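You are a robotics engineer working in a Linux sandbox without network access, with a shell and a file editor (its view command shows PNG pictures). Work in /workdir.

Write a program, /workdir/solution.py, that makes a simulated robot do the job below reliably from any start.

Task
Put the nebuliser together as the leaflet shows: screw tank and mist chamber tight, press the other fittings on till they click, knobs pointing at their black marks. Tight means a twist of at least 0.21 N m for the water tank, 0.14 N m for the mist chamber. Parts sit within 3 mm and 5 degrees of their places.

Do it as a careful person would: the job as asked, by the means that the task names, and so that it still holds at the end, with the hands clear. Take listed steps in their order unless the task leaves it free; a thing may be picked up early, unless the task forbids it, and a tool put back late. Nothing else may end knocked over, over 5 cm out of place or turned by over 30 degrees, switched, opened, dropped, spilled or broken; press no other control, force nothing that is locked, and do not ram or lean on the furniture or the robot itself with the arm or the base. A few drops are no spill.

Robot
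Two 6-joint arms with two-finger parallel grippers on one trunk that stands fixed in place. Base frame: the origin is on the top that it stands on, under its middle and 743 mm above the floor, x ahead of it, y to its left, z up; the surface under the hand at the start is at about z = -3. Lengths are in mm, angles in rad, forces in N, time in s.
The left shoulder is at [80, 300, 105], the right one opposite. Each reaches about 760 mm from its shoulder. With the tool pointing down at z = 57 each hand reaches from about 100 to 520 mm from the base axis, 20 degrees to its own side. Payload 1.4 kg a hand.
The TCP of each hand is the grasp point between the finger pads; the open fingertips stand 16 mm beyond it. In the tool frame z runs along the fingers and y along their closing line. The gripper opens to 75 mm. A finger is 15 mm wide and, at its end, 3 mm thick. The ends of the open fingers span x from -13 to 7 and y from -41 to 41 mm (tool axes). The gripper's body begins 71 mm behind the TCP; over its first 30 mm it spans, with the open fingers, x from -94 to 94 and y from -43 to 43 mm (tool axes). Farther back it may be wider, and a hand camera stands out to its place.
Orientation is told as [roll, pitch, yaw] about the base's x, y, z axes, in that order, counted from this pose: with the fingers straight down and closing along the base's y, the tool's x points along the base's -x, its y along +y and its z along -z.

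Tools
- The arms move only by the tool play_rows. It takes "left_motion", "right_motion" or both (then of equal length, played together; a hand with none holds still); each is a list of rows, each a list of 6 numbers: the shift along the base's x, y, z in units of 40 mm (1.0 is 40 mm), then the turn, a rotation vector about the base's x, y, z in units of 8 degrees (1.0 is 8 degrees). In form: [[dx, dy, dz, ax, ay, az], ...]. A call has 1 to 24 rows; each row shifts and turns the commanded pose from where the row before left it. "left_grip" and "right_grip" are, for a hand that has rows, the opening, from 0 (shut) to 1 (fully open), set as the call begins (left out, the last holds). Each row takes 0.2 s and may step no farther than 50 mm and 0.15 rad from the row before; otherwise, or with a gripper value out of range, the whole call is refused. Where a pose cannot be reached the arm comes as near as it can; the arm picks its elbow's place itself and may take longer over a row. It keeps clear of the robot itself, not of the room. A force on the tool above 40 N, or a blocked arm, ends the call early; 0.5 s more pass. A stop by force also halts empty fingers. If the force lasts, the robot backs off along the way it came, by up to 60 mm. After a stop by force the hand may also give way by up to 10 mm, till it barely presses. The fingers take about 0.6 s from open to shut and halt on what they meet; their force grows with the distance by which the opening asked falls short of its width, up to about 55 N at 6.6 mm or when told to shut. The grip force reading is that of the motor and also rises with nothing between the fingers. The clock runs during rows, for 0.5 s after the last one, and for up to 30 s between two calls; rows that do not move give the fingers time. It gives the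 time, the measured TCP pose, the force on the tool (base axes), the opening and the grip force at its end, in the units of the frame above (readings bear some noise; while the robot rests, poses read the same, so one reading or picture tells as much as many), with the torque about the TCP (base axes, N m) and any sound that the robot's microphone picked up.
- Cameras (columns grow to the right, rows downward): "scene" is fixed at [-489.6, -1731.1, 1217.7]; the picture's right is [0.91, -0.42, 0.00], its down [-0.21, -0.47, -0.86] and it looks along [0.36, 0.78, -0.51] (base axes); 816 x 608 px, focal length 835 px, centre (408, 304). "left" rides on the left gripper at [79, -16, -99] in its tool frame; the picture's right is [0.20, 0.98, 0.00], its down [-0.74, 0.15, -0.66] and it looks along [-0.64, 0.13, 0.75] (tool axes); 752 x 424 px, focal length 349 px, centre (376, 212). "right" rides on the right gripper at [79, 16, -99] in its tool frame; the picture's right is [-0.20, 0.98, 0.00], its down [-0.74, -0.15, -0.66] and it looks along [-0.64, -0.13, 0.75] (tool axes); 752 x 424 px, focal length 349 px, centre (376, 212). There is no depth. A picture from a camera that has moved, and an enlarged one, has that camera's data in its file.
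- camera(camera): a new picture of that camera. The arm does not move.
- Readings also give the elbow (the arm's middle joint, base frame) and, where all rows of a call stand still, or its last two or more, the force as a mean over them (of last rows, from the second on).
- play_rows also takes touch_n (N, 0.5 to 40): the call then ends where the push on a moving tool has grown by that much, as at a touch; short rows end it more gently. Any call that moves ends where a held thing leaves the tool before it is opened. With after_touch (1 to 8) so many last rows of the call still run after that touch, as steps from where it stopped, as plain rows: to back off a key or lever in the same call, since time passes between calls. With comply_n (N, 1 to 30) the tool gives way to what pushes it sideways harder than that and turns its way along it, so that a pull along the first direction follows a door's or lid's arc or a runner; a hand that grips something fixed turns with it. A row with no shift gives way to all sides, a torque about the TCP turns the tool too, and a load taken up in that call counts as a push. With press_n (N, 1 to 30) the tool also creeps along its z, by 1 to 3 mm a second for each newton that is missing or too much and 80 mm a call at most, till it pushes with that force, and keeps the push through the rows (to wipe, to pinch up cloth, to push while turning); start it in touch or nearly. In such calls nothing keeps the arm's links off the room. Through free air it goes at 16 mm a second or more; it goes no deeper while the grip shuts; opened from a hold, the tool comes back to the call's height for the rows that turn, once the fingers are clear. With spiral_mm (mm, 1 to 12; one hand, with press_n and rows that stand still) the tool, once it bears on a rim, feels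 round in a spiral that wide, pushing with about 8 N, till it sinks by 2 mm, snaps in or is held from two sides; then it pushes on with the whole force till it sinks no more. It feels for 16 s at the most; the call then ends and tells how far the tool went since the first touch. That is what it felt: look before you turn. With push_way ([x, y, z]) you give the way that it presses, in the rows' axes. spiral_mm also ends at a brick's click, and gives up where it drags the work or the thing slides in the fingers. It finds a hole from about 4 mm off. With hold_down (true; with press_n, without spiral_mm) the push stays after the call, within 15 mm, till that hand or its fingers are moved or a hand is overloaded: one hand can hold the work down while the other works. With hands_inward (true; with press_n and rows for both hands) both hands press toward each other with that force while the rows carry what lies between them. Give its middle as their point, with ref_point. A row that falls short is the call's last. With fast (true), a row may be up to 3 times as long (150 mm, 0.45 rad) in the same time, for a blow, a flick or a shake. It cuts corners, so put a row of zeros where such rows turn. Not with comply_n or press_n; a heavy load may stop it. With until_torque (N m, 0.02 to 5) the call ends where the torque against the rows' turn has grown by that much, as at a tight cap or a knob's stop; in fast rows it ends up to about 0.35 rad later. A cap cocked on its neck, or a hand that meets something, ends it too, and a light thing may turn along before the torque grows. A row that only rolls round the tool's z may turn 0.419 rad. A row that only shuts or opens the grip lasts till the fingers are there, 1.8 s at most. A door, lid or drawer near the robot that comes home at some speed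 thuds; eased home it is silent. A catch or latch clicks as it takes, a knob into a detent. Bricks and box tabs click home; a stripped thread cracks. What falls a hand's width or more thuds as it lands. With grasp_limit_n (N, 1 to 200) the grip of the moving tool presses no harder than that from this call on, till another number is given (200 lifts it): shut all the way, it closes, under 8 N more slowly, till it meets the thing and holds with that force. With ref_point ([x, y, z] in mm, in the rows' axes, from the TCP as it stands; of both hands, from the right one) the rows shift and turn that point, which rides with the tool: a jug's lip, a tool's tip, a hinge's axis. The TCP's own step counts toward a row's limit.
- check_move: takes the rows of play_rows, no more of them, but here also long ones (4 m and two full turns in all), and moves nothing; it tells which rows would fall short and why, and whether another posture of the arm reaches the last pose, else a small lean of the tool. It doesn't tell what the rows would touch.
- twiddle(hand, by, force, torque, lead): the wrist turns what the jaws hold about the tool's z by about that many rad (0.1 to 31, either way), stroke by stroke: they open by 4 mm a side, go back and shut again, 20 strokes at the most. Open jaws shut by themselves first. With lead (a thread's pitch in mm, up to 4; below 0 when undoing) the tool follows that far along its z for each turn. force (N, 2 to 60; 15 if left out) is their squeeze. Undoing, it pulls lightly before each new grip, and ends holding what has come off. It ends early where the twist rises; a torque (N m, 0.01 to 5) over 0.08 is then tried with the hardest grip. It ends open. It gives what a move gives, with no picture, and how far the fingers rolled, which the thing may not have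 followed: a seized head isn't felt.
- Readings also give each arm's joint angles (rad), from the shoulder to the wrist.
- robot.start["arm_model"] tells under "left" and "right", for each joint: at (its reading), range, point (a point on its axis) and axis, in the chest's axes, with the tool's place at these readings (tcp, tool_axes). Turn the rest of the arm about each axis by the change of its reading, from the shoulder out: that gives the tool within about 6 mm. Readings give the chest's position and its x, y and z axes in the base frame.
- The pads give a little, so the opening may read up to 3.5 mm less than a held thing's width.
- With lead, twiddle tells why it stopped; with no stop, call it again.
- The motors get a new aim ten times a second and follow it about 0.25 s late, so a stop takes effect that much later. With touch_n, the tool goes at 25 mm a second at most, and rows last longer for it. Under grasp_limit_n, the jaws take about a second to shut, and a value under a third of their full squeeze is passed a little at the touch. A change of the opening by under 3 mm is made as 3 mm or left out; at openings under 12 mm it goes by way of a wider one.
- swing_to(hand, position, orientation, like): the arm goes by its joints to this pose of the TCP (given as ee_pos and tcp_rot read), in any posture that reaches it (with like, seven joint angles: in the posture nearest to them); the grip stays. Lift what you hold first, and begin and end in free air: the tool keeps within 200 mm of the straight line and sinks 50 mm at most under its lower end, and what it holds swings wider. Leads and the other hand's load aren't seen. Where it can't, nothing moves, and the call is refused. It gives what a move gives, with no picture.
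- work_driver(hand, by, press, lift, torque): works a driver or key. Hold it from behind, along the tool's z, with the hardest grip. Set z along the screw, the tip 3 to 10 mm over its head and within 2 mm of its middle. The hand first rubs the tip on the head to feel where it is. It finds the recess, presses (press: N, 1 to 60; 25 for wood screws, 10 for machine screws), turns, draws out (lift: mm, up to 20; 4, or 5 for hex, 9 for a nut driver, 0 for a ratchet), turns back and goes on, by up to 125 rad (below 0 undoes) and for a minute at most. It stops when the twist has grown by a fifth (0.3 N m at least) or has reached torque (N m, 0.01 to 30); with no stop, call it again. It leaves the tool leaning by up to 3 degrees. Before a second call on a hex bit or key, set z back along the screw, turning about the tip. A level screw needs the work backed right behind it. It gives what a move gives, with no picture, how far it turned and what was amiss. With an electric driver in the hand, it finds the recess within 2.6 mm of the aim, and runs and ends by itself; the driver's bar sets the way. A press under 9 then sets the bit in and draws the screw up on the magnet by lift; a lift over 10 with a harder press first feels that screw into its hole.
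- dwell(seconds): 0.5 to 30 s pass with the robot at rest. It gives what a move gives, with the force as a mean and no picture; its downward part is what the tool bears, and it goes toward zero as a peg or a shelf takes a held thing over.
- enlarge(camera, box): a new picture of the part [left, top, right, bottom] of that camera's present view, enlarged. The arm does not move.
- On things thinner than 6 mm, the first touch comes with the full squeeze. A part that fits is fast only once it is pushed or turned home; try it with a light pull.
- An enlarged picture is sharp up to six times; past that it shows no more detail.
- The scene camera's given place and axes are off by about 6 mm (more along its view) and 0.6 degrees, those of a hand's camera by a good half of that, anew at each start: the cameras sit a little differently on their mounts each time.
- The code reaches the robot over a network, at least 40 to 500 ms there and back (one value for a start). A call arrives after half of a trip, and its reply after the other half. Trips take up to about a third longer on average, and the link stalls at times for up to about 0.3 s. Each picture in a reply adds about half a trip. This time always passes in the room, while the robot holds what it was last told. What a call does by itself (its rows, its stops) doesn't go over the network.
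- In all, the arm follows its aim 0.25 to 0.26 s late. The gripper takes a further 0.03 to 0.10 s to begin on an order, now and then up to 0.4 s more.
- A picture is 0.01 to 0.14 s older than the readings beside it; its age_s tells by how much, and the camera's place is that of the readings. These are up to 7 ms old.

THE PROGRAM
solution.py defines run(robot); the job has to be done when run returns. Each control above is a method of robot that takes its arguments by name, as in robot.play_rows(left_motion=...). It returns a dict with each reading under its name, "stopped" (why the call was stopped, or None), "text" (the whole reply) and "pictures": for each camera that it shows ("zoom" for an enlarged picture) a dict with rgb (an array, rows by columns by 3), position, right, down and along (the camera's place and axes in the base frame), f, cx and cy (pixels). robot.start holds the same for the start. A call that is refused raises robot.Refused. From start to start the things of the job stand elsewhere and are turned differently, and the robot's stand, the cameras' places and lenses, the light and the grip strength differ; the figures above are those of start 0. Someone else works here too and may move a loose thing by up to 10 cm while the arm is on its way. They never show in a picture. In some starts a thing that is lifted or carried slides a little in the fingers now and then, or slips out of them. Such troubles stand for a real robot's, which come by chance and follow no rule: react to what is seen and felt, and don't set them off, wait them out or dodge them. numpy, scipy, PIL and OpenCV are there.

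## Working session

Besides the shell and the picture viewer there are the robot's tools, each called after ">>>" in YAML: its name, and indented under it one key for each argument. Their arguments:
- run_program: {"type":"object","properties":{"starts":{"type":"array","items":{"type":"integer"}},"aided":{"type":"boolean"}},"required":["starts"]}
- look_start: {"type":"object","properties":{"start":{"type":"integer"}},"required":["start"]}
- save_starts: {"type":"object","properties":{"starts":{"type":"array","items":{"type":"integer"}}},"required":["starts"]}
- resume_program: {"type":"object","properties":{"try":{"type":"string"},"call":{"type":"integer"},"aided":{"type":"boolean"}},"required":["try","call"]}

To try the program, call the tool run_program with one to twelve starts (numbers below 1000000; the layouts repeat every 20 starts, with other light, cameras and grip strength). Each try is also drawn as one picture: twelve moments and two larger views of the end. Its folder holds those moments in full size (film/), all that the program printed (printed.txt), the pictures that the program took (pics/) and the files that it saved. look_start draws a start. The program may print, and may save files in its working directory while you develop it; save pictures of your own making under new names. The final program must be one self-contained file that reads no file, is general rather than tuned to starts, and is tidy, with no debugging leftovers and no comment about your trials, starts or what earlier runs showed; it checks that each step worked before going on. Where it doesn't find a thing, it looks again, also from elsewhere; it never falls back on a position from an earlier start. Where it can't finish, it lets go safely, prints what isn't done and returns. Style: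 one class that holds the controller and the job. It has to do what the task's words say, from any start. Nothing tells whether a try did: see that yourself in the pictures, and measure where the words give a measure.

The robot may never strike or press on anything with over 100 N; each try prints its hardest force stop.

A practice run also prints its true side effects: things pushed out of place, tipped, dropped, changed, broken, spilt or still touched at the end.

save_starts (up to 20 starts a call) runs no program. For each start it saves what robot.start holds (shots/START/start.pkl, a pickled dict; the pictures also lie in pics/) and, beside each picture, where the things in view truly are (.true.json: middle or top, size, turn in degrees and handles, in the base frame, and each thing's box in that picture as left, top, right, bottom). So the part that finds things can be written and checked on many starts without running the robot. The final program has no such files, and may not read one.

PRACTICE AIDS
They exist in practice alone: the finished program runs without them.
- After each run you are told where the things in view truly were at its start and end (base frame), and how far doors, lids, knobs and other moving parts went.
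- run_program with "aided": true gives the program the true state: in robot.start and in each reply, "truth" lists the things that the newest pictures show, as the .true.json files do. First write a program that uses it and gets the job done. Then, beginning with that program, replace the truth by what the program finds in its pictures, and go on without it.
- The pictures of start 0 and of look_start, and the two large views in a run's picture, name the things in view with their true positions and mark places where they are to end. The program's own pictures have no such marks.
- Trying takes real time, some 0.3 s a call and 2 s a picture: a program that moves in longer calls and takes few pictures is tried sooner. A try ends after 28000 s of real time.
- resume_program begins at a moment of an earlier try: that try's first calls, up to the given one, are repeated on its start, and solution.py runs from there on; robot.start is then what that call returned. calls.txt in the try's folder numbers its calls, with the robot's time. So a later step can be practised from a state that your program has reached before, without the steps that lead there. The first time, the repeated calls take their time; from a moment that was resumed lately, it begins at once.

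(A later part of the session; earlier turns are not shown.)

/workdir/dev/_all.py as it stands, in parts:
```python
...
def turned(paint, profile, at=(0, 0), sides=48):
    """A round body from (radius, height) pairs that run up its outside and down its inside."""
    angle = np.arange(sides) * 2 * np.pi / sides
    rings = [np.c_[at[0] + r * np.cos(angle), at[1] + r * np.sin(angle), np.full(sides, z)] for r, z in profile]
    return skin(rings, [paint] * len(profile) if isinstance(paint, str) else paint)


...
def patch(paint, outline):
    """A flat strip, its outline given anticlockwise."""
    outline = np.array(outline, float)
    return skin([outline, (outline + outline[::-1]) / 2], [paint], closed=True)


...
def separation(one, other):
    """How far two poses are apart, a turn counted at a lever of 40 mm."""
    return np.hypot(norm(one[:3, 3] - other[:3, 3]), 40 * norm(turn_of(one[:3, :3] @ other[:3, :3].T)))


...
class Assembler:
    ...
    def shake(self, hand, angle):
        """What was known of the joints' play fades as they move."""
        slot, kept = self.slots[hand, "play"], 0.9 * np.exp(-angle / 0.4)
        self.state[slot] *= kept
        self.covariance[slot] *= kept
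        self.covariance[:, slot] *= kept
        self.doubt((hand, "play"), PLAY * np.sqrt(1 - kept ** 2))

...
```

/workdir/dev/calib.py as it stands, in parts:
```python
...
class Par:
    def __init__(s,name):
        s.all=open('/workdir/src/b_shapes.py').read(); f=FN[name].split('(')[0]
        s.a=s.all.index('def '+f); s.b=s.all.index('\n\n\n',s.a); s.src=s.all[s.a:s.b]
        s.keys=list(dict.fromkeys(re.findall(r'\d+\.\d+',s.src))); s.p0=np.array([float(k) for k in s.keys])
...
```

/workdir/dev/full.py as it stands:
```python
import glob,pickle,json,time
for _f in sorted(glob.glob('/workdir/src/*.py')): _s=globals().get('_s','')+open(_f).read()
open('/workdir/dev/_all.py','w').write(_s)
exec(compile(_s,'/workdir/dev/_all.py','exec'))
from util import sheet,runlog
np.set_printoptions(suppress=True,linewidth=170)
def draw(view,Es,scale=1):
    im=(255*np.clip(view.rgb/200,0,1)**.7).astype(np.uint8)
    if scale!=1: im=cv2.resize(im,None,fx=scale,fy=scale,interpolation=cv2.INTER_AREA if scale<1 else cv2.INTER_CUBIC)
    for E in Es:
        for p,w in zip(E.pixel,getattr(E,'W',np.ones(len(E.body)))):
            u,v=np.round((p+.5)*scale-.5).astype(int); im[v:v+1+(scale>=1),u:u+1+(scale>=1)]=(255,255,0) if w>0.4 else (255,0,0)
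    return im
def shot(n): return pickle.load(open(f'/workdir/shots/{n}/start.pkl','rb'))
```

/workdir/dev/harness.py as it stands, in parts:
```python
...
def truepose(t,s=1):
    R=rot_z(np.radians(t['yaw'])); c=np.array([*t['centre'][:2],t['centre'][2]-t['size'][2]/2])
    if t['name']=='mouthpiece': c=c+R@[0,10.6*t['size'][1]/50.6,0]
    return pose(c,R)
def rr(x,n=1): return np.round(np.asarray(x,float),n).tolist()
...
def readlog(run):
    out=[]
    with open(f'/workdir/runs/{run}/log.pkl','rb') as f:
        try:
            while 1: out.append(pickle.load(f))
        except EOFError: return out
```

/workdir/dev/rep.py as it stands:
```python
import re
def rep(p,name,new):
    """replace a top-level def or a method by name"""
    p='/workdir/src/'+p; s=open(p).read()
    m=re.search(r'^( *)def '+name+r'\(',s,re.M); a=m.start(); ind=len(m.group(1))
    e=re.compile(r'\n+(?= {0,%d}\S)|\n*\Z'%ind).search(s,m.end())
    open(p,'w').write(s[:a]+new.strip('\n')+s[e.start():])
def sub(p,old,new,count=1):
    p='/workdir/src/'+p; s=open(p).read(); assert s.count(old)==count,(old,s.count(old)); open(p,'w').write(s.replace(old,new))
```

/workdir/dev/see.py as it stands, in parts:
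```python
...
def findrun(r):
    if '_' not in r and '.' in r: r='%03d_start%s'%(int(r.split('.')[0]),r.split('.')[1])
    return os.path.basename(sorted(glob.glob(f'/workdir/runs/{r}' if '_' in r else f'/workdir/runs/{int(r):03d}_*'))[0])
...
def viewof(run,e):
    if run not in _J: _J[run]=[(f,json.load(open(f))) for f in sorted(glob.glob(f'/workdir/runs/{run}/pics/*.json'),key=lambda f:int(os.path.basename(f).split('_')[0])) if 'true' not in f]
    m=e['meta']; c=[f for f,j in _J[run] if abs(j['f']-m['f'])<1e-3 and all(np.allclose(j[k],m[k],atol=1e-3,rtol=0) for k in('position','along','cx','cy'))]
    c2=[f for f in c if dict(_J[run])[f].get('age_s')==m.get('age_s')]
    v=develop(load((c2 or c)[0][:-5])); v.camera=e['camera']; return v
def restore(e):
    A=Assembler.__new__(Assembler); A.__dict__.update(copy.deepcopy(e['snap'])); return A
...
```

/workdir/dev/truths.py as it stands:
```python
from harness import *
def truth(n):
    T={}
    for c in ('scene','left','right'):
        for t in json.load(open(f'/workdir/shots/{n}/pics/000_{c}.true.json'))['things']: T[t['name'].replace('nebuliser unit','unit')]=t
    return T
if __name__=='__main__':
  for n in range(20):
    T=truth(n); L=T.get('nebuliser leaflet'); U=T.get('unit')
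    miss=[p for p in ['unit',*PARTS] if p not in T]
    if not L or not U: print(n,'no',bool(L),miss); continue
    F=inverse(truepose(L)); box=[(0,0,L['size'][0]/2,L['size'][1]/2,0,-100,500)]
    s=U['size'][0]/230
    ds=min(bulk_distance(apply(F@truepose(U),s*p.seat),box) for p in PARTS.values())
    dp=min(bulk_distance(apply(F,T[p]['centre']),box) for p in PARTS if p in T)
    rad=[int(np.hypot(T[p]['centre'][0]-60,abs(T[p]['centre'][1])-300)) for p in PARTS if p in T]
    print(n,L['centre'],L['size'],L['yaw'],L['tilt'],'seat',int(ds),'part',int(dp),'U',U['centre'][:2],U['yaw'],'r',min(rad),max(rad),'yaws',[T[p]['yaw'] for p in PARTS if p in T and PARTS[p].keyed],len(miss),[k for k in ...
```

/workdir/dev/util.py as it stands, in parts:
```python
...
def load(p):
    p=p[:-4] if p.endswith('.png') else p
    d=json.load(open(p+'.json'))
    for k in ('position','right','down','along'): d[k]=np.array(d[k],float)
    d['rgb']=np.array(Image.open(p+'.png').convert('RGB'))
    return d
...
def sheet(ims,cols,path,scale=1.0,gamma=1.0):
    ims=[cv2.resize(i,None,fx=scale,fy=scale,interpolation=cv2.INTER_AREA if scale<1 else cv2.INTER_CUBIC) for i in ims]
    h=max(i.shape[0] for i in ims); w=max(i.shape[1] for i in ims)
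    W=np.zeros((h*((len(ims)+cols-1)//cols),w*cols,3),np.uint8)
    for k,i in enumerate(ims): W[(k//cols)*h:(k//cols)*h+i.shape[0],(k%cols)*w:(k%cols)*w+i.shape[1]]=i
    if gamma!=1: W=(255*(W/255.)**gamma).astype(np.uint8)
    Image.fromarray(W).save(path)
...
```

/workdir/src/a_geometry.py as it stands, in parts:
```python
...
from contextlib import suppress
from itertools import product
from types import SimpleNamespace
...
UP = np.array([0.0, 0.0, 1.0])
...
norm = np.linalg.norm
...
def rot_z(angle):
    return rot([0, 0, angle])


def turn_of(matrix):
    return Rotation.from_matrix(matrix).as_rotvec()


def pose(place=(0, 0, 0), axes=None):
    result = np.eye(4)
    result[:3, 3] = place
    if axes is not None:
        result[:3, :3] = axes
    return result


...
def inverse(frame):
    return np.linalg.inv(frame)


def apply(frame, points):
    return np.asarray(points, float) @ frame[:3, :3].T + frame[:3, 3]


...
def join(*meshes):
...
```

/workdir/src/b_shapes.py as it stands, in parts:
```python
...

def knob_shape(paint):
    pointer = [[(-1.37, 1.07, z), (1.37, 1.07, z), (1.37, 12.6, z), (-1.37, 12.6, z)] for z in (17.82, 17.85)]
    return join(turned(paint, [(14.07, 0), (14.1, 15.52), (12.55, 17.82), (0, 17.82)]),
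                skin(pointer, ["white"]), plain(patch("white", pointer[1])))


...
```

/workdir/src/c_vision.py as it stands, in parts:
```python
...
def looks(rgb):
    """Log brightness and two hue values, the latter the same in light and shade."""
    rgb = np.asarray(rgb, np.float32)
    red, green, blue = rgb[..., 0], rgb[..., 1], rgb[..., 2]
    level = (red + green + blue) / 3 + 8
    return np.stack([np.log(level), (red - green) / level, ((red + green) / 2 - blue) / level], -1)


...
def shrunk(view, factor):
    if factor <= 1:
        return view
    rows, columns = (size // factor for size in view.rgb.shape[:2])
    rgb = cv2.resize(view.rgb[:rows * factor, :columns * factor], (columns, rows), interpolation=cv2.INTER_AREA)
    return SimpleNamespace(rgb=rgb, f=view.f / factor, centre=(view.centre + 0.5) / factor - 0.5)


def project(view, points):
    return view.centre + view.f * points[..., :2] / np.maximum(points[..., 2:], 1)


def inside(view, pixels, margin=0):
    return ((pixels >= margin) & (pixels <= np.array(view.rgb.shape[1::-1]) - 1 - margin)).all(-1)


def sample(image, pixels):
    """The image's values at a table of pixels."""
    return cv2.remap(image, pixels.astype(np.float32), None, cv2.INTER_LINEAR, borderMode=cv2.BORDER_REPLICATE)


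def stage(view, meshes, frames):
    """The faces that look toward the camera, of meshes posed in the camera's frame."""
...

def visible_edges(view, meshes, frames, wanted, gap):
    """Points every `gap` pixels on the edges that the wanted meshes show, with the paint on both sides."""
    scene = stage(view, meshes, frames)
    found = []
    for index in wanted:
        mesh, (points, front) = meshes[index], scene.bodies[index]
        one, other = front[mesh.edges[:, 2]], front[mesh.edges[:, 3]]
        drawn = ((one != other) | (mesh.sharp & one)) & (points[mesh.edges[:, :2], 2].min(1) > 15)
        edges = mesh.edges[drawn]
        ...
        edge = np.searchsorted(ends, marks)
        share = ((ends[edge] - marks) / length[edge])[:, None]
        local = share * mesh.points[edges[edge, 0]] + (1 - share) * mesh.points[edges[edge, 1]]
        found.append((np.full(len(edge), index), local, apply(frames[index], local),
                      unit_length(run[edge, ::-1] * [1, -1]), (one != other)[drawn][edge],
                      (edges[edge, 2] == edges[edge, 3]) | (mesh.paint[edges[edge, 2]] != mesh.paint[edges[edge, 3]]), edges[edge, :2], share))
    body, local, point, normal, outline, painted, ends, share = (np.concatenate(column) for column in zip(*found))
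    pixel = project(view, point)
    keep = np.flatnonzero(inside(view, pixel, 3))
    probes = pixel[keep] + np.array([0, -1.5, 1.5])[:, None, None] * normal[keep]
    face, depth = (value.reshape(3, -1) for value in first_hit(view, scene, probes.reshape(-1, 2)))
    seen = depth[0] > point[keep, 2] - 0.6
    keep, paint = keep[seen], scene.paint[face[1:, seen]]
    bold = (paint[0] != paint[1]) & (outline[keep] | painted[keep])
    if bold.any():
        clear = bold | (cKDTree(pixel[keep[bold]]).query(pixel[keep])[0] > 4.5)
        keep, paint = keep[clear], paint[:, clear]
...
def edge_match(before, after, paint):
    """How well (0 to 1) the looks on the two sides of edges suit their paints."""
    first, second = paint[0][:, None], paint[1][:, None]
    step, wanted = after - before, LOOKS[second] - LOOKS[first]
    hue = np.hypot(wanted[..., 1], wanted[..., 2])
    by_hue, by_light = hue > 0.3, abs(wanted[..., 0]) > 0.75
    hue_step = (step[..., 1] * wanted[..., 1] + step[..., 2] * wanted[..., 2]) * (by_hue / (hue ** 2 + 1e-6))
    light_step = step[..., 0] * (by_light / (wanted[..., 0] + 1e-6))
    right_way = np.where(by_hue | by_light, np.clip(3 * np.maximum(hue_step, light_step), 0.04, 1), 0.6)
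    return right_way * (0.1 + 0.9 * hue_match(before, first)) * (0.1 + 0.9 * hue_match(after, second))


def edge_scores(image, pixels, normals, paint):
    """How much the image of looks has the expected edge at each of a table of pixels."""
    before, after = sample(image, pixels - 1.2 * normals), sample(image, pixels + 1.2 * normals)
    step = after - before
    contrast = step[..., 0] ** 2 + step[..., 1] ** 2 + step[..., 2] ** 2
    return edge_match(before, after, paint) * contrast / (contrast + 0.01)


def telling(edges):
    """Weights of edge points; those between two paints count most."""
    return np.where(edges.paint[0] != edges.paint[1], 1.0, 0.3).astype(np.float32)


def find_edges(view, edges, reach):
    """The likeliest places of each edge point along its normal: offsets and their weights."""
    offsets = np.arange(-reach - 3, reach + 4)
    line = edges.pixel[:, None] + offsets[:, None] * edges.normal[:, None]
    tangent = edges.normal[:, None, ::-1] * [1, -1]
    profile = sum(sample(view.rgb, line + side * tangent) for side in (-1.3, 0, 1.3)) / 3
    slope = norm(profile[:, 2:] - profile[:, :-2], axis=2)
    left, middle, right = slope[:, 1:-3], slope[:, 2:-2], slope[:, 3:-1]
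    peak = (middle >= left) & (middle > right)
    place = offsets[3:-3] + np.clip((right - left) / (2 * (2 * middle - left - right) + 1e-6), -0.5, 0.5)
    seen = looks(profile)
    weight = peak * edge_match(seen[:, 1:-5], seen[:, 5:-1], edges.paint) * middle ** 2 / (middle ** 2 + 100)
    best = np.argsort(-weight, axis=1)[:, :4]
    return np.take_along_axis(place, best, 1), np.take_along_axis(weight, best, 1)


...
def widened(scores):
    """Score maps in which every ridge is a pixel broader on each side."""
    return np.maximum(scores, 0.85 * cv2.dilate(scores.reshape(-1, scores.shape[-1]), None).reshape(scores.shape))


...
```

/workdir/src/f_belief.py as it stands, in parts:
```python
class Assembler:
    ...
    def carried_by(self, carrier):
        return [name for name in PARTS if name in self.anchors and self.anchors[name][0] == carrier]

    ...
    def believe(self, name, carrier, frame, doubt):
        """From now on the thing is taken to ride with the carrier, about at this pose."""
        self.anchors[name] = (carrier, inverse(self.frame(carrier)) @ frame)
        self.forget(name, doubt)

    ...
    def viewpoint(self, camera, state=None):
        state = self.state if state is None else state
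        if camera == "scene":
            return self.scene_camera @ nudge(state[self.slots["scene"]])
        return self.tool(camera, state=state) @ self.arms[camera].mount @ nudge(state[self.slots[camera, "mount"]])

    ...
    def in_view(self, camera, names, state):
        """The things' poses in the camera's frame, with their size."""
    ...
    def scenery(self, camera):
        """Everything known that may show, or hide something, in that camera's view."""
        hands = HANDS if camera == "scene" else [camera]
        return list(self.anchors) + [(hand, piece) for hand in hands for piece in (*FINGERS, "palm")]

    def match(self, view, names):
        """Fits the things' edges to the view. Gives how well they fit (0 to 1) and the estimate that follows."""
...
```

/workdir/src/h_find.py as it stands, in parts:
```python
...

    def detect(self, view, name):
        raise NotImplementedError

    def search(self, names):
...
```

```bash
cd /workdir/dev && export OMP_NUM_THREADS=1 OPENBLAS_NUM_THREADS=1; python - <<'E'
from rep import *
s=open('../src/c_vision.py').read().rstrip('\n')
s+='''


def scanner(view, free):
    """A function that rates edges (0 to 1) at each of many shifts in space, by the free pixels of the view."""
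    image = looks(view.rgb)
    pixels = np.float32(np.indices(free.shape)[::-1].transpose(1, 2, 0))

    @cache
    def scores(direction, before, after):
        normal = np.float32([np.cos(direction * np.pi / 8), np.sin(direction * np.pi / 8)])
        return widened(np.float32(edge_scores(image, pixels, normal, np.array([[before], [after]])) * free))

    def rate(edges, shifts):
        some = np.linspace(0, len(edges.body) - 1, min(len(edges.body), 90)).astype(int)
        spots = project(view, np.float32(edges.point[some, None]) + np.float32(shifts)) + 0.5
        column, row = np.clip(spots, 0, pixels[-1, -1]).astype(int).transpose(2, 0, 1)
        directions = np.round(np.arctan2(*edges.normal[some].T[::-1]) * 8 / np.pi).astype(int) % 16
        found = [scores(*kind).take(spot) for *kind, spot in zip(directions, *edges.paint[:, some], row * free.shape[1] + column)]
        return np.average(found, axis=0, weights=telling(edges)[some])

    return rate


'''
open('../src/c_vision.py','w').write(s)
sub('a_geometry.py','from itertools','from functools import cache\nfrom itertools')
sub('h_find.py','''    def detect(self, view, name):
        raise NotImplementedError
''','''    def sightings(self, view, name, middles, half, step):
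        """Rated poses at which the view may show the thing, standing up to `half` mm from one of the middles."""
        eye, whole = inverse(self.viewpoint(view.camera)), name == "unit"
        middles = np.c_[middles, np.full(len(middles), self.table + TRAY_FLOOR * (not whole))]
        seen = apply(eye, middles)
        shown = inside(view, project(view, seen), -view.f * half / np.maximum(seen[:, 2:], 1)) & (norm(seen, axis=1) < 560)
        shown &= seen[:, 2] > 80
        if not shown.any():
            return []
        level = shrunk(view, round(step / 2 * view.f / np.median(seen[shown, 2])))
        free = np.pad(np.ones(np.array(level.rgb.shape[:2]) - 2, np.uint8), 1)
        own = [(view.camera, piece) for piece in (*FINGERS, "palm")]
        for corners in stage(level, [SHAPES[piece] for _, piece in own], self.in_view(view.camera, own, self.state)).corners:
            cv2.fillConvexPoly(free, np.int32(corners), 0)
        rate = scanner(level, cv2.erode(free, None, iterations=3))
        fitted = self.carried_by(name)
        meshes = [SHAPES[thing] for thing in (name, *fitted)]
        mounted = np.array([pose()] + [pose(PARTS[thing].seat) for thing in fitted])
        shifts = np.mgrid[-half:half + 1:step, -half:half + 1:step, 0:1].reshape(3, -1).T
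        yaws = YAWS if whole else YAWS[::2] if PARTS[name].keyed else [0]
        sizes = self.size * np.array([0.9, 1, 1.1] if whole and self.covariance[0, 0] > 0.02 ** 2 else [1])
        found = []
        for middle, yaw in product(middles[shown], yaws):
            frame = eye @ pose(middle, rot_z(yaw))
            edges = visible_edges(level, meshes, frame * ([self.size] * 3 + [1]) @ mounted, range(len(meshes)), 1.5, -1000)
            spokes = (edges.point - frame[:3, 3]) / self.size
            for size in sizes:
                edges.point = frame[:3, 3] + size * spokes
                scores = rate(edges, shifts @ eye[:3, :3].T)
                found.append((scores.max(), pose(middle + shifts[scores.argmax()], rot_z(yaw)), telling(edges).sum()))
        return sorted(found, key=lambda sighting: -sighting[0])

    def detect(self, view, name):
        raise NotImplementedError
''')
sub('c_vision.py','def visible_edges(view, meshes, frames, wanted, gap):','def visible_edges(view, meshes, frames, wanted, gap, margin=3):')
sub('c_vision.py','inside(view, pixel, 3)','inside(view, pixel, margin)')
E
cat > t_det.py <<'E'
from see import *
from multiprocessing import Pool
from truths import truth
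cv2.setNumThreads(1)
def one(a):
    s,k=a; run=findrun(f'32.{s}'); L=[e for e in readlog(run) if e['kind']=='pic']; e=L[k]; A=restore(e); v=viewof(run,e); T=truepose(L[-1]['truth']['unit'])
    p=project(v,apply(inverse(A.viewpoint(v.camera)),T[:3,3]+50*UP))
    t=time.process_time(); S=A.sightings(v,'unit',np.mgrid[200:500:160,-320:321:160].reshape(2,-1).T,80,8); t=time.process_time()-t
    out=[]; kept=[]
    for sc,F,n in S:
        if all(separation(F,G)>30 for G in kept):
            kept.append(F); A.believe('unit','table',F,[8,8,.08]); m=A.match(v,['unit']); G=A.frame('unit',m.state)
            out.append('%.2f q%.2f d%d y%d'%(sc,m.quality,norm(G[:2,3]-T[:2,3]),np.degrees(turn_of(G[:3,:3]@T[:3,:3].T)[2])))
            if len(kept)==3: break
    return f'{s} {k} {rr(p,0)} t{t:.1f} '+' | '.join(out)
if __name__=='__main__':
    print('\n'.join(Pool(2).map(one,[(s,k) for s in range(40,50) for k in (4,9)])))
E
time python t_det.py
```

```text
40 4 [305.0, 218.0] t2.9 0.47 q0.73 d9 y-1 | 0.44 q0.72 d28 y5 | 0.42 q0.18 d42 y-129
40 9 [429.0, 327.0] t2.2 0.51 q0.84 d11 y3 | 0.46 q0.30 d114 y157 | 0.44 q0.29 d105 y179
41 4 [356.0, 159.0] t3.0 0.52 q0.78 d12 y-7 | 0.43 q0.19 d95 y-71 | 0.41 q0.17 d60 y-52
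41 9 [463.0, 354.0] t2.2 0.38 q0.36 d131 y173 | 0.36 q0.42 d76 y81 | 0.36 q0.20 d180 y66
42 4 [373.0, 123.0] t2.9 0.50 q0.77 d8 y1 | 0.35 q0.19 d198 y105 | 0.33 q0.16 d207 y85
42 9 [484.0, 364.0] t2.3 0.35 q0.19 d304 y-143 | 0.33 q0.23 d206 y33 | 0.31 q0.17 d208 y58
43 4 [391.0, 175.0] t3.0 0.53 q0.75 d5 y-2 | 0.40 q0.32 d106 y104 | 0.39 q0.00 d45 y10
43 9 [441.0, 360.0] t2.2 0.36 q0.56 d122 y-21 | 0.34 q0.31 d145 y139 | 0.33 q0.00 d110 y-122
44 4 [359.0, 192.0] t3.0 0.51 q0.76 d31 y-4 | 0.49 q0.25 d159 y-22 | 0.46 q0.27 d119 y-20
44 9 [437.0, 352.0] t2.2 0.37 q0.42 d82 y-179 | 0.35 q0.50 d79 y179 | 0.35 q0.32 d40 y111
45 4 [512.0, 81.0] t3.1 0.44 q0.37 d111 y-124 | 0.44 q0.32 d123 y-166 | 0.42 q0.34 d87 y-91
45 9 [473.0, 393.0] t2.2 0.26 q0.16 d394 y-81 | 0.26 q0.13 d352 y148 | 0.25 q0.15 d312 y167
46 4 [316.0, 229.0] t3.1 0.55 q0.76 d13 y-2 | 0.53 q0.37 d116 y171 | 0.52 q0.24 d116 y-58
46 9 [411.0, 328.0] t2.2 0.50 q0.76 d19 y-2 | 0.42 q0.41 d21 y170 | 0.40 q0.00 d42 y4
47 4 [296.0, 162.0] t3.0 0.51 q0.75 d4 y0 | 0.43 q0.25 d155 y176 | 0.43 q0.21 d137 y-8
47 9 [483.0, 334.0] t2.2 0.36 q0.26 d81 y126 | 0.36 q0.18 d165 y125 | 0.35 q0.30 d126 y123
48 4 [416.0, 179.0] t3.0 0.68 q0.79 d6 y-1 | 0.48 q0.16 d8 y-179 | 0.46 q0.18 d66 y19
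48 9 [437.0, 373.0] t2.2 0.35 q0.19 d192 y58 | 0.35 q0.18 d185 y-153 | 0.34 q0.18 d189 y-151
49 4 [358.0, 209.0] t2.9 0.59 q0.76 d10 y0 | 0.44 q0.75 d26 y0 | 0.42 q0.20 d19 y159
49 9 [425.0, 352.0] t2.2 0.36 q0.45 d71 y71 | 0.36 q0.45 d90 y72 | 0.36 q0.15 d215 y-88
real	0m37.504s
user	1m6.110s
sys	0m2.010s
```

```bash
cd /workdir/dev && export OMP_NUM_THREADS=1 OPENBLAS_NUM_THREADS=1; cat > t_det.py <<'E'
from see import *
from multiprocessing import Pool
cv2.setNumThreads(1)
def calib(s):
    run=findrun(f'32.{s}'); L=[e for e in readlog(run) if e['kind']=='pic']; T=L[-1]['truth']; A=restore(L[0]); U=truepose(T['unit']); U[2,3]=0
    A.believe('unit','table',U,[3,3,.02]); out=[]
    for rep in range(2):
      for e in L:
        B=restore(e); A.motors,A.slack,A.reading=B.motors,B.slack,B.reading; v=viewof(run,e); A.shake(v.camera,1)
        if not rep: A.fit(v,[(v.camera,f) for f in FINGERS])
        m=A.match(v,['unit'])
        if m.quality>0.6 and len(m.edges.body)>150: A.state,A.covariance=m.state,m.covariance
        if rep: out.append(dict(snap=copy.deepcopy(A.__dict__),meta=e['meta'],camera=e['camera'],truth=T,run=run))
    return out
def one(e):
    A=restore(e); v=viewof(e['run'],e); T=e['truth']; R=[]
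    for name in PARTS:
        if name not in T: continue
        P=truepose(T[name]); t=time.process_time(); S=A.sightings(v,name,np.mgrid[150:560:120,-540:541:120].reshape(2,-1).T,60,4); t=time.process_time()-t; kept=[]
        def share(st):
            names=[name]+[n for n in A.scenery(v.camera) if n!=name]; F=A.in_view(v.camera,names,st); M=[SHAPES[n[1] if isinstance(n,tuple) else n] for n in names]
            if F[0][2,3]<60: return 0
            return len(visible_edges(v,M,F,[0],3).body)/max(len(visible_edges(v,M[:1],F[:1],[0],3,-1000).body),1)
        A.believe(name,'table',P,STANDING); vis=share(A.state); C=[]; dist=norm(A.viewpoint(v.camera)[:3,3]-P[:3,3])
        for sc,F,n in S:
            if all(norm(F[:2,3]-G[:2,3])>15 for G in kept):
                kept.append(F); A.believe(name,'table',F,[3,3,.7,.004,.004,.1]); m=A.match(v,[name]); G=A.frame(name,m.state)
                near=min((k for k in T if 'tray' not in k),key=lambda k:norm(G[:2,3]-truepose(T[k])[:2,3])-(100 if k not in PARTS else 0))
                C.append((sc,m.quality,share(m.state),norm(G[:2,3]-P[:2,3]),np.degrees(turn_of(G[:3,:3]@P[:3,:3].T)[2]),near,len(m.edges.body),G))
                if len(kept)==2: break
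        del A.anchors[name]; R.append(dict(name=name,vis=vis,dist=dist,C=C,t=t,i=e['i']))
    return R
if __name__=='__main__':
    if not os.path.exists('det.pkl'): pickle.dump(sum((c[4:] for c in Pool(2).map(calib,range(40,50))),[]),open('det.pkl','wb'))
    E=pickle.load(open('det.pkl','rb'))
    for i,e in enumerate(E): e['i']=i
    E=[e for e in E if e['i']%18 in (2,3,4,5,6,11)]
    pickle.dump(sum(Pool(2).map(one,E),[]),open('det_out.pkl','wb'))
E
cat > t_det2.py <<'E'
from harness import *
R=pickle.load(open('det_out.pkl','rb'))
for name in PARTS:
    r=[x for x in R if x['name']==name]; vis=[x for x in r if x['vis']>0.85 and x['dist']<470]
    good=[c for x in vis for c in x['C'][:1] if c[3]<15]; bad=[c+(x['i'],) for x in r for c in x['C'] if c[3]>15 and c[2]>0.75]
    print(name,'t%.1f'%np.mean([x['t'] for x in r]),f'top {len(good)}/{len(vis)} sc',rr(np.percentile([c[0] for c in good],[0,20,50]),2),'q',rr(np.percentile([c[1] for c in good],[0,20,50]),2),('yawbad %d'%sum(abs(c[4])>12 for c in good)) if PARTS[name].keyed else '')
    print('    false:',' '.join('%.2f/%.2f:%s@%d'%(c[0],c[1],c[5][-6:],c[-1]) for c in sorted(bad,key=lambda c:-c[1]-c[0])[:5]))
E
time python t_det.py; python t_det2.py
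```

```text
water tank t0.2 top 17/17 sc [0.58, 0.65, 0.74] q [0.64, 0.69, 0.73] 
    false: 0.32/0.75:r tank@60 0.39/0.30:d tube@164 0.38/0.29:d tube@168 0.39/0.25:d tube@38 0.39/0.22:d tube@150
dose cup t0.2 top 15/15 sc [0.58, 0.67, 0.75] q [0.59, 0.65, 0.7] 
    false: 0.09/0.09:t knob@147 0.09/0.10:se cup@22 0.09/0.09:t knob@41 0.10/0.08:eaflet@11 0.08/0.10:t knob@155
mist baffle t0.1 top 26/26 sc [0.52, 0.76, 0.82] q [0.75, 0.78, 0.79] 
    false: 0.55/0.25:r knob@77 0.52/0.24:r knob@75 0.52/0.22:r knob@167 0.50/0.21:r knob@147 0.45/0.21:r knob@23
mist chamber t0.4 top 10/11 sc [0.42, 0.45, 0.49] q [0.71, 0.73, 0.74] 
    false: 0.34/0.74:hamber@74 0.46/0.53:eaflet@11 0.45/0.46:eaflet@39 0.49/0.42:eaflet@119 0.47/0.43:eaflet@137
air filter t0.1 top 11/13 sc [0.61, 0.82, 0.88] q [0.29, 0.76, 0.78] 
    false: 0.86/0.35: cover@119 0.85/0.33:filter@111 0.64/0.47:r knob@147 0.65/0.45:r knob@3 0.65/0.40:r knob@149
battery pack t1.7 top 22/24 sc [0.71, 0.78, 0.84] q [0.53, 0.61, 0.68] yawbad 3
    false: 0.78/0.60:eaflet@11 0.72/0.56:eaflet@101 0.66/0.60:eaflet@29 0.73/0.51:eaflet@137 0.75/0.47:r knob@101
filter cover t0.2 top 7/10 sc [0.5, 0.51, 0.56] q [0.66, 0.69, 0.79] 
    false: 0.67/0.49:eaflet@119 0.59/0.50:eaflet@11 0.59/0.43:eaflet@137 0.56/0.44:eaflet@39 0.54/0.41:eaflet@83
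timer knob t1.1 top 11/12 sc [0.75, 0.82, 0.86] q [0.58, 0.59, 0.72] yawbad 3
    false: 0.68/0.44:filter@95 0.69/0.40:r knob@111 0.78/0.26:filter@119 0.59/0.40:filter@149 0.64/0.32:baffle@60
mist knob t1.1 top 21/24 sc [0.4, 0.84, 0.87] q [0.57, 0.66, 0.72] yawbad 4
    false: 0.80/0.40:t knob@111 0.85/0.29:t knob@119 0.60/0.31:t knob@113 0.51/0.26:d tube@146 0.50/0.26:d tube@150
pleated tube t0.1 top 20/20 sc [0.58, 0.74, 0.8] q [0.46, 0.54, 0.58] 
    false: 0.38/0.37:r tank@164 0.41/0.28:r tank@74 0.41/0.27:r tank@114 0.41/0.25:r tank@56 0.37/0.28:r tank@110
mouthpiece t1.5 top 10/20 sc [0.55, 0.58, 0.59] q [0.47, 0.47, 0.67] yawbad 4
    false: 0.58/0.61:eaflet@92 0.61/0.58:d tube@168 0.65/0.50:eaflet@47 0.57/0.58:d tube@164 0.64/0.50:eaflet@29
real	5m38.064s
user	10m10.381s
sys	0m16.785s
```

```bash
cd /workdir/dev && export OMP_NUM_THREADS=1 OPENBLAS_NUM_THREADS=1; cat > t_det3.py <<'E'
from see import *
R=pickle.load(open('det_out.pkl','rb')); E=pickle.load(open('det.pkl','rb')); ims=[]
def crop(A,v,name,G):
    A.believe(name,'table',G,STANDING); F=A.in_view(v.camera,[name],A.state); ed=visible_edges(v,[SHAPES[name]],F,[0],2); c=project(v,apply(F[0],15*UP))
    im=np.pad(draw(v,[ed],2),((100,100),(100,100),(0,0))); u,w=np.clip(c*2,0,[1503,847]).astype(int); return im[w:w+200,u:u+200]
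for x in R:
    if sys.argv[1] in x['name'] and x['vis']>0.85 and x['dist']<470 and (x['C'][0][3]>15 or (PARTS[x['name']].keyed and abs(x['C'][0][4])>12)):
        e=E[x['i']]; A=restore(e); v=viewof(e['run'],e); ims+=[crop(A,v,x['name'],truepose(e['truth'][x['name']])),crop(A,v,x['name'],x['C'][0][-1])]; print(x['i'],[rr(c[:5],2) for c in x['C']])
sheet(ims[:32],8,'../pics/a.png')
E
python t_det3.py mouth
```

```text
21 [[0.61, 0.48, 1.0, 194.82, -4.35], [0.6, 0.7, 1.0, 5.26, 0.79]]
23 [[0.59, 0.47, 1.0, 5.02, 40.97], [0.54, 0.36, 1.0, 14.42, 63.18]]
41 [[0.58, 0.55, 1.0, 1.96, 46.55], [0.55, 0.45, 1.0, 105.03, 93.54]]
47 [[0.65, 0.5, 1.0, 206.84, -7.24], [0.6, 0.48, 1.0, 224.0, -3.95]]
59 [[0.59, 0.47, 1.0, 6.87, 38.68], [0.55, 0.39, 1.0, 22.62, 88.33]]
65 [[0.63, 0.43, 1.0, 182.37, 14.73], [0.59, 0.67, 1.0, 6.61, 0.83]]
83 [[0.61, 0.39, 1.0, 62.57, -18.05], [0.6, 0.44, 1.0, 214.19, 8.14]]
101 [[0.65, 0.34, 1.0, 464.45, -56.1], [0.64, 0.35, 1.0, 512.4, -75.18]]
119 [[0.61, 0.49, 1.0, 35.23, 2.75], [0.59, 0.49, 1.0, 66.19, -11.43]]
131 [[0.52, 0.32, 0.97, 106.29, 78.95], [0.51, 0.7, 1.0, 2.32, 0.42]]
137 [[0.64, 0.47, 1.0, 160.89, 1.14], [0.6, 0.77, 1.0, 0.91, -0.48]]
147 [[0.63, 0.42, 1.0, 432.7, -91.03], [0.63, 0.42, 1.0, 434.29, -83.24]]
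167 [[0.55, 0.47, 1.0, 2.35, 35.94], [0.55, 0.43, 1.0, 18.32, 70.02]]
173 [[0.6, 0.42, 1.0, 280.79, 0.71], [0.6, 0.68, 1.0, 4.1, 1.0]]
```

View /workdir/pics/a.png

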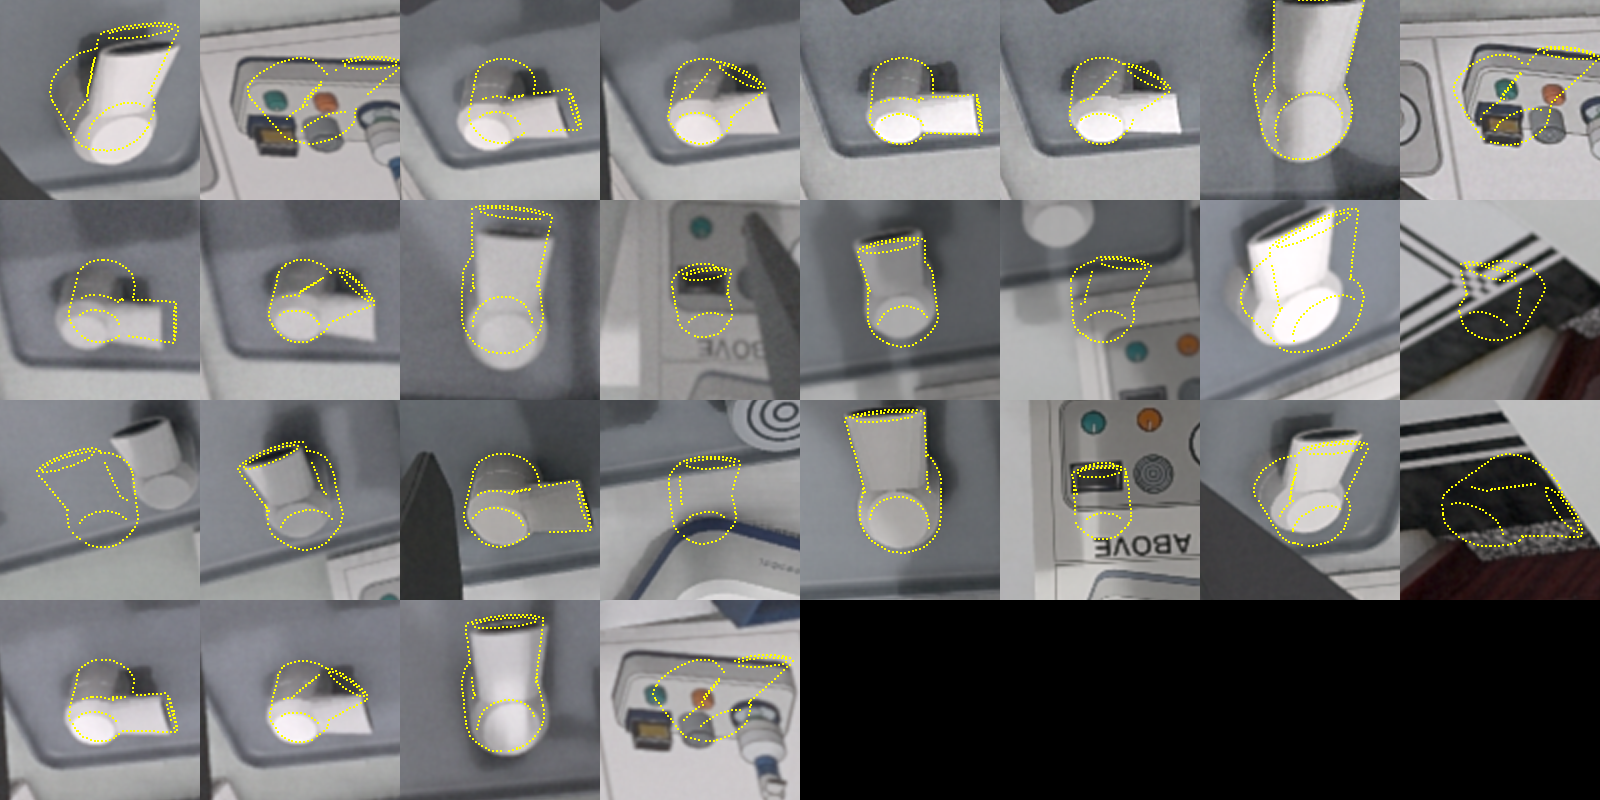

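```bash
cd /workdir/dev && export OMP_NUM_THREADS=1 OPENBLAS_NUM_THREADS=1; python - <<'E'
from rep import *
rep('c_vision.py','edge_scores','''
def edge_scores(image, pixels, normals, paint):
    """How much the image of looks has the expected edge at each of a table of pixels."""
    across, along = 1.2 * normals, normals[..., ::-1] * np.float32([1.2, -1.2])
    before, after = sample(image, pixels - across), sample(image, pixels + across)
    step, skew = after - before, sample(image, pixels + along) - sample(image, pixels - along)
    contrast, skew = (np.einsum("...k,...k", change, change) for change in (step, skew))
    return edge_match(before, after, paint) * contrast / (contrast + 6 * skew + 0.008)
''')
sub('c_vision.py','0.04, 1), 0.6)','0.04, 1), 0.8)')
sub('c_vision.py','''    profile = sum(sample(view.rgb, line + side * tangent) for side in (-1.3, 0, 1.3)) / 3
''','''    strips = [sample(view.rgb, line + side * tangent) for side in (-1.5, 0, 1.5)]
    profile, skew = sum(strips) / 3, (strips[2] - strips[0]) * 2 / 9
    skew = norm(skew[:, 2:-4] + skew[:, 3:-3] + skew[:, 4:-2], axis=2)
''')
sub('c_vision.py','''    weight = peak * edge_match(seen[:, 1:-5], seen[:, 5:-1], edges.paint) * middle ** 2 / (middle ** 2 + 100)
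''','''    weight = peak * edge_match(seen[:, 1:-5], seen[:, 5:-1], edges.paint) * middle ** 2 / (middle ** 2 + 100)
    weight *= np.exp(-(skew / (0.35 * middle + 2)) ** 2)
''')
E
time python t_det.py; python t_det2.py; python bench.py;  S=1000 python bench.py
```

```text
water tank t0.2 top 17/17 sc [0.53, 0.6, 0.67] q [0.64, 0.69, 0.72] 
    false: 0.25/0.73:r tank@60 0.26/0.18:d tube@96 0.26/0.17:d tube@168 0.25/0.17:d tube@20 0.23/0.18:d tube@42
dose cup t0.2 top 15/15 sc [0.54, 0.6, 0.67] q [0.53, 0.63, 0.66] 
    false: 0.06/0.08:t knob@83 0.06/0.08:t knob@155 0.07/0.07:t knob@75 0.06/0.07:t knob@41 0.05/0.08:t knob@129
mist baffle t0.2 top 26/26 sc [0.39, 0.63, 0.69] q [0.71, 0.75, 0.76] 
    false: 0.43/0.22:r knob@75 0.40/0.20:r knob@147 0.46/0.14:r knob@77 0.41/0.18:r knob@167 0.35/0.18:r knob@23
mist chamber t0.6 top 11/11 sc [0.41, 0.52, 0.55] q [0.7, 0.74, 0.76] 
    false: 0.34/0.75:hamber@42 0.44/0.43:eaflet@119 0.46/0.40:eaflet@119 0.43/0.32:eaflet@11 0.41/0.32:eaflet@39
air filter t0.2 top 11/13 sc [0.47, 0.68, 0.77] q [0.28, 0.73, 0.75] 
    false: 0.74/0.33: cover@119 0.56/0.45:r knob@147 0.58/0.41:r knob@3 0.72/0.25:filter@111 0.59/0.38:r knob@149
battery pack t1.8 top 21/24 sc [0.59, 0.65, 0.72] q [0.49, 0.61, 0.65] yawbad 4
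    false: 0.60/0.50:eaflet@11 0.57/0.51:eaflet@101 0.52/0.55:eaflet@29 0.60/0.46:eaflet@137 0.57/0.46:eaflet@39
filter cover t0.4 top 8/10 sc [0.43, 0.44, 0.47] q [0.61, 0.67, 0.8] 
    false: 0.55/0.43:eaflet@119 0.47/0.35:eaflet@11 0.43/0.33:eaflet@83 0.45/0.30:eaflet@137 0.42/0.33:eaflet@29
timer knob t1.2 top 11/12 sc [0.59, 0.7, 0.74] q [0.53, 0.57, 0.69] yawbad 4
    false: 0.68/0.25:filter@119 0.53/0.39:filter@95 0.57/0.34:r knob@111 0.47/0.39:filter@149 0.42/0.40:filter@5
mist knob t1.3 top 21/24 sc [0.27, 0.66, 0.72] q [0.52, 0.62, 0.67] yawbad 3
    false: 0.77/0.29:t knob@119 0.73/0.33:t knob@111 0.53/0.26:t knob@113 0.38/0.24:d tube@150 0.39/0.18:d tube@146
pleated tube t0.2 top 20/20 sc [0.43, 0.56, 0.6] q [0.42, 0.49, 0.53] 
    false: 0.29/0.32:r tank@164 0.30/0.30:r tank@56 0.27/0.26:r tank@110 0.29/0.22:t knob@93 0.24/0.27:r tank@110
mouthpiece t1.7 top 17/20 sc [0.53, 0.57, 0.6] q [0.61, 0.66, 0.69] yawbad 0
    false: 0.54/0.43:d tube@168 0.49/0.48: cover@5 0.55/0.41:eaflet@38 0.50/0.46:eaflet@92 0.56/0.40:eaflet@137
mist chamber 1/14: 180:2.8(0.61/0.67)
battery pack 1/14: 115:5.2(0.45/0.58)
air filter 3/14: 78:1.5(0.67/0.79) 55:1.4(0.57/0.62) 63:5.9(0.42/0.74)
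bad 5 of 245 accepted bad 3 time 0.19
mouthpiece 1/11: 215:2.7(0.54/0.67)
unit wide 1/21: 59:3.9(0.30/0.80)
mist chamber 1/14: 180:2.8(0.59/0.67)
battery pack 1/14: 239:2.0(0.52/0.59)
water tank 2/14: 125:5.4(0.40/0.63) 181:4.7(0.35/0.57)
air filter 1/14: 12:1.3(0.69/0.77)
bad 7 of 245 accepted bad 4 time 0.19
real	5m52.618s
user	10m43.753s
sys	0m13.155s
```

```bash
cd /workdir/dev && export OMP_NUM_THREADS=1 OPENBLAS_NUM_THREADS=1; python t_det3.py batt; cp ../pics/a.png ../pics/b.png;  python t_det3.py knob; python -c "
from util import *
sheet([np.array(Image.open(f'../pics/{x}.png')) for x in 'ab'],1,'../pics/a.png',0.9)"
```

```text
5 [[0.68, 0.74, 1.0, 1.65, 179.83], [0.47, 0.28, 0.45, 298.37, -142.63]]
39 [[0.57, 0.46, 1.0, 254.88, 160.37], [0.55, 0.67, 0.94, 0.66, 0.02]]
41 [[0.63, 0.58, 1.0, 0.96, 179.88], [0.45, 0.36, 1.0, 101.86, -110.88]]
77 [[0.69, 0.63, 1.0, 1.52, -178.74], [0.38, 0.39, 1.0, 55.65, -109.41]]
111 [[0.62, 0.29, 1.0, 39.38, -3.41], [0.44, 0.41, 0.99, 259.03, 158.16]]
113 [[0.5, 0.38, 1.0, 20.91, -6.89], [0.45, 0.33, 1.0, 216.99, -109.96]]
131 [[0.78, 0.72, 1.0, 1.52, 179.46], [0.39, 0.38, 0.98, 122.59, -112.32]]
3 [[0.76, 0.59, 1.0, 0.63, -178.9], [0.35, 0.41, 1.0, 69.49, 75.18]]
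3 [[0.72, 0.56, 1.0, 2.66, 46.03], [0.22, 0.16, 1.0, 374.69, -29.08]]
5 [[0.27, 0.52, 0.87, 4.39, -104.14], [0.24, 0.0, 0.0, 411.15, -14.0]]
75 [[0.8, 0.54, 1.0, 2.91, 136.0], [0.29, 0.19, 1.0, 169.77, -14.0]]
83 [[0.79, 0.62, 1.0, 3.0, 14.17], [0.26, 0.12, 1.0, 253.51, -164.01]]
95 [[0.7, 0.53, 1.0, 7.84, -83.81], [0.53, 0.39, 1.0, 80.24, 111.14]]
111 [[0.73, 0.33, 1.0, 32.89, -38.24], [0.16, 0.0, 0.0, 365.2, -23.0]]
113 [[0.53, 0.26, 1.0, 16.34, 2.41], [0.33, 0.0, 0.0, 369.63, -53.0]]
119 [[0.68, 0.25, 1.0, 52.89, -113.15], [0.29, 0.02, 1.0, 313.55, -128.01]]
119 [[0.77, 0.29, 1.0, 53.71, -143.57], [0.27, 0.07, 1.0, 256.17, -172.99]]
147 [[0.77, 0.57, 1.0, 5.72, -38.8], [0.37, 0.39, 1.0, 73.11, -127.89]]
```

View /workdir/pics/a.png

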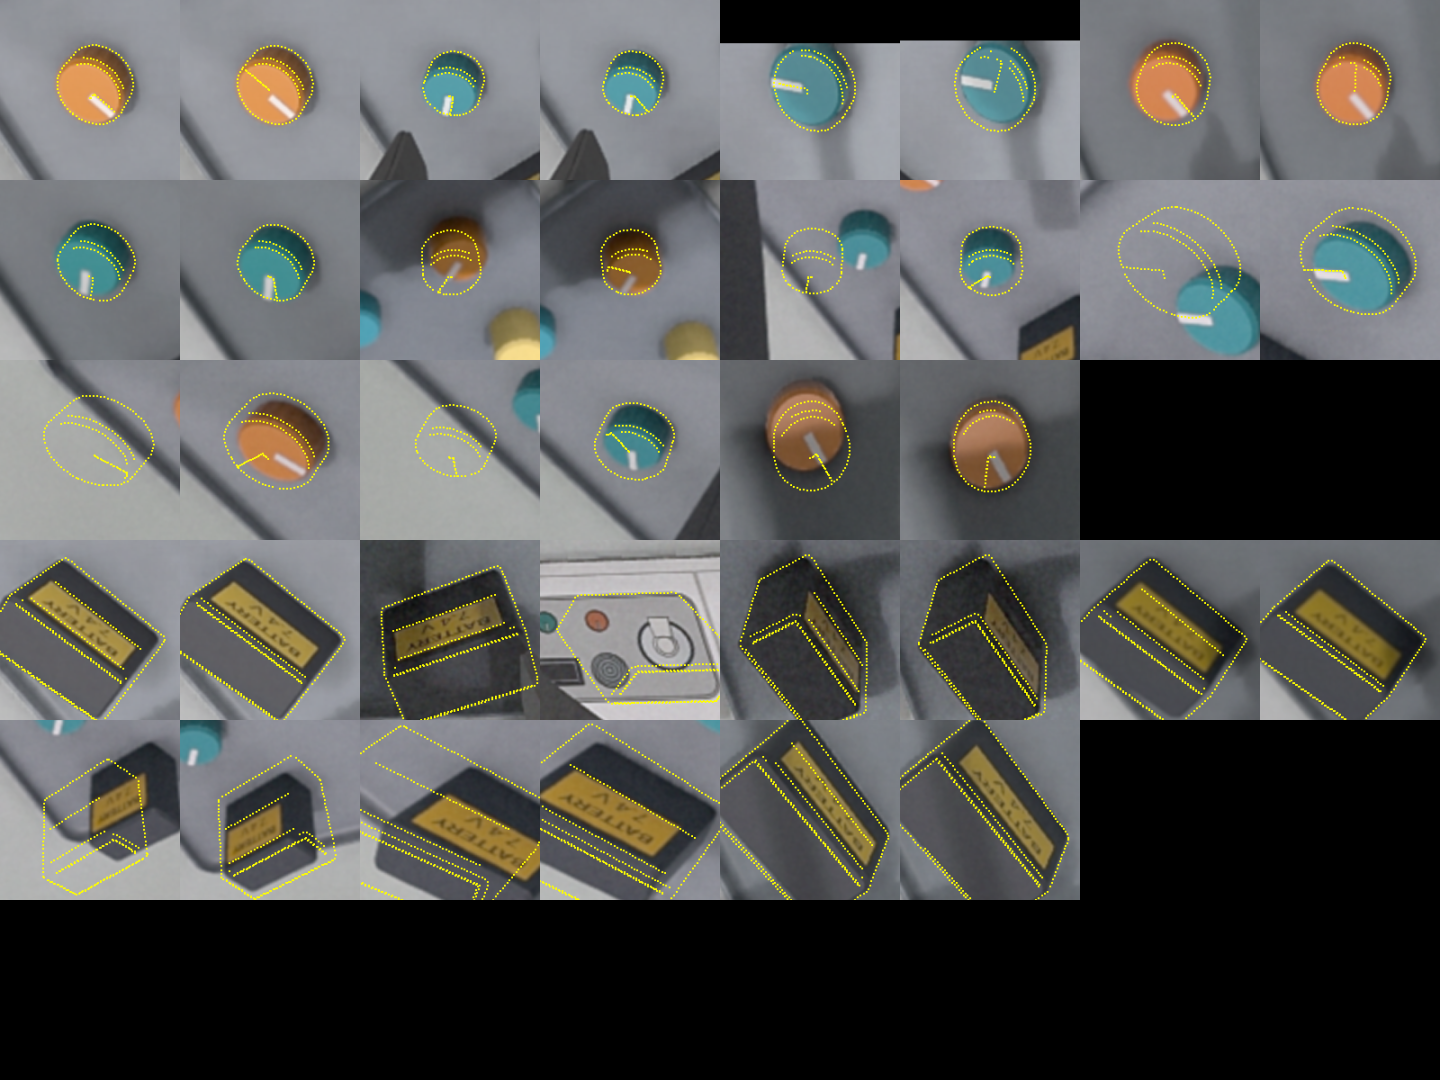

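```bash
cd /workdir/dev && export OMP_NUM_THREADS=1 OPENBLAS_NUM_THREADS=1; cat t_yaw.py; python t_yaw.py knob 30.0 30.2 30.3 30.7 30.10 2>&1 | tail -20; python - <<'E'
from rep import *
rep('b_shapes.py','knob_shape','''
def knob_shape(paint):
    pointer = [(x, y, 17.9) for x, y in ((1.37, 1.07), (1.37, 12.6), (-1.37, 12.6), (-1.37, 1.07))]
    return join(turned(paint, [(14.07, 0), (14.1, 15.52), (12.55, 17.82), (0, 17.82)]), patch("white", pointer))
''')
E
python t_yaw.py knob 30.0 30.2 30.3 30.7 30.10 2>&1 | tail -20
```

```text
from calib import *
names=[n for n in FN if sys.argv[1] in n]; runs=[os.path.basename(d) for r in sys.argv[2:] for d in glob.glob(f'/workdir/runs/{int(r):03d}_*')]
out={}; al=[]
for V in gather(names,runs,200):
    A=V.A; n=V.names[0]; V.v.rgb=V.v.rgb.astype(np.float32); T0=A.frame(n); U0=A.frame('unit'); A.doubt(n,[.5,.5,.5,0,0,.1]); m=A.match(V.v,V.names); A.state=m.state
    e=np.degrees(A.state[A.slots[n]][5]); al.append(e); out.setdefault((V.tag[0],n[:5]),[]).append(f'{V.tag[2][0]}{e:.1f}')
for k,v in out.items(): print(*k,*v)
print('rms',np.sqrt(np.mean(np.square(al))))
Traceback (most recent call last):
  File "/workdir/dev/t_yaw.py", line 2, in <module>
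    names=[n for n in FN if sys.argv[1] in n]; runs=[os.path.basename(d) for r in sys.argv[2:] for d in glob.glob(f'/workdir/runs/{int(r):03d}_*')]
                                                                                                                                   ~~~^^^
ValueError: invalid literal for int() with base 10: '30.0'
Traceback (most recent call last):
  File "/workdir/dev/t_yaw.py", line 2, in <module>
    names=[n for n in FN if sys.argv[1] in n]; runs=[os.path.basename(d) for r in sys.argv[2:] for d in glob.glob(f'/workdir/runs/{int(r):03d}_*')]
                                                                                                                                   ~~~^^^
ValueError: invalid literal for int() with base 10: '30.0'
```

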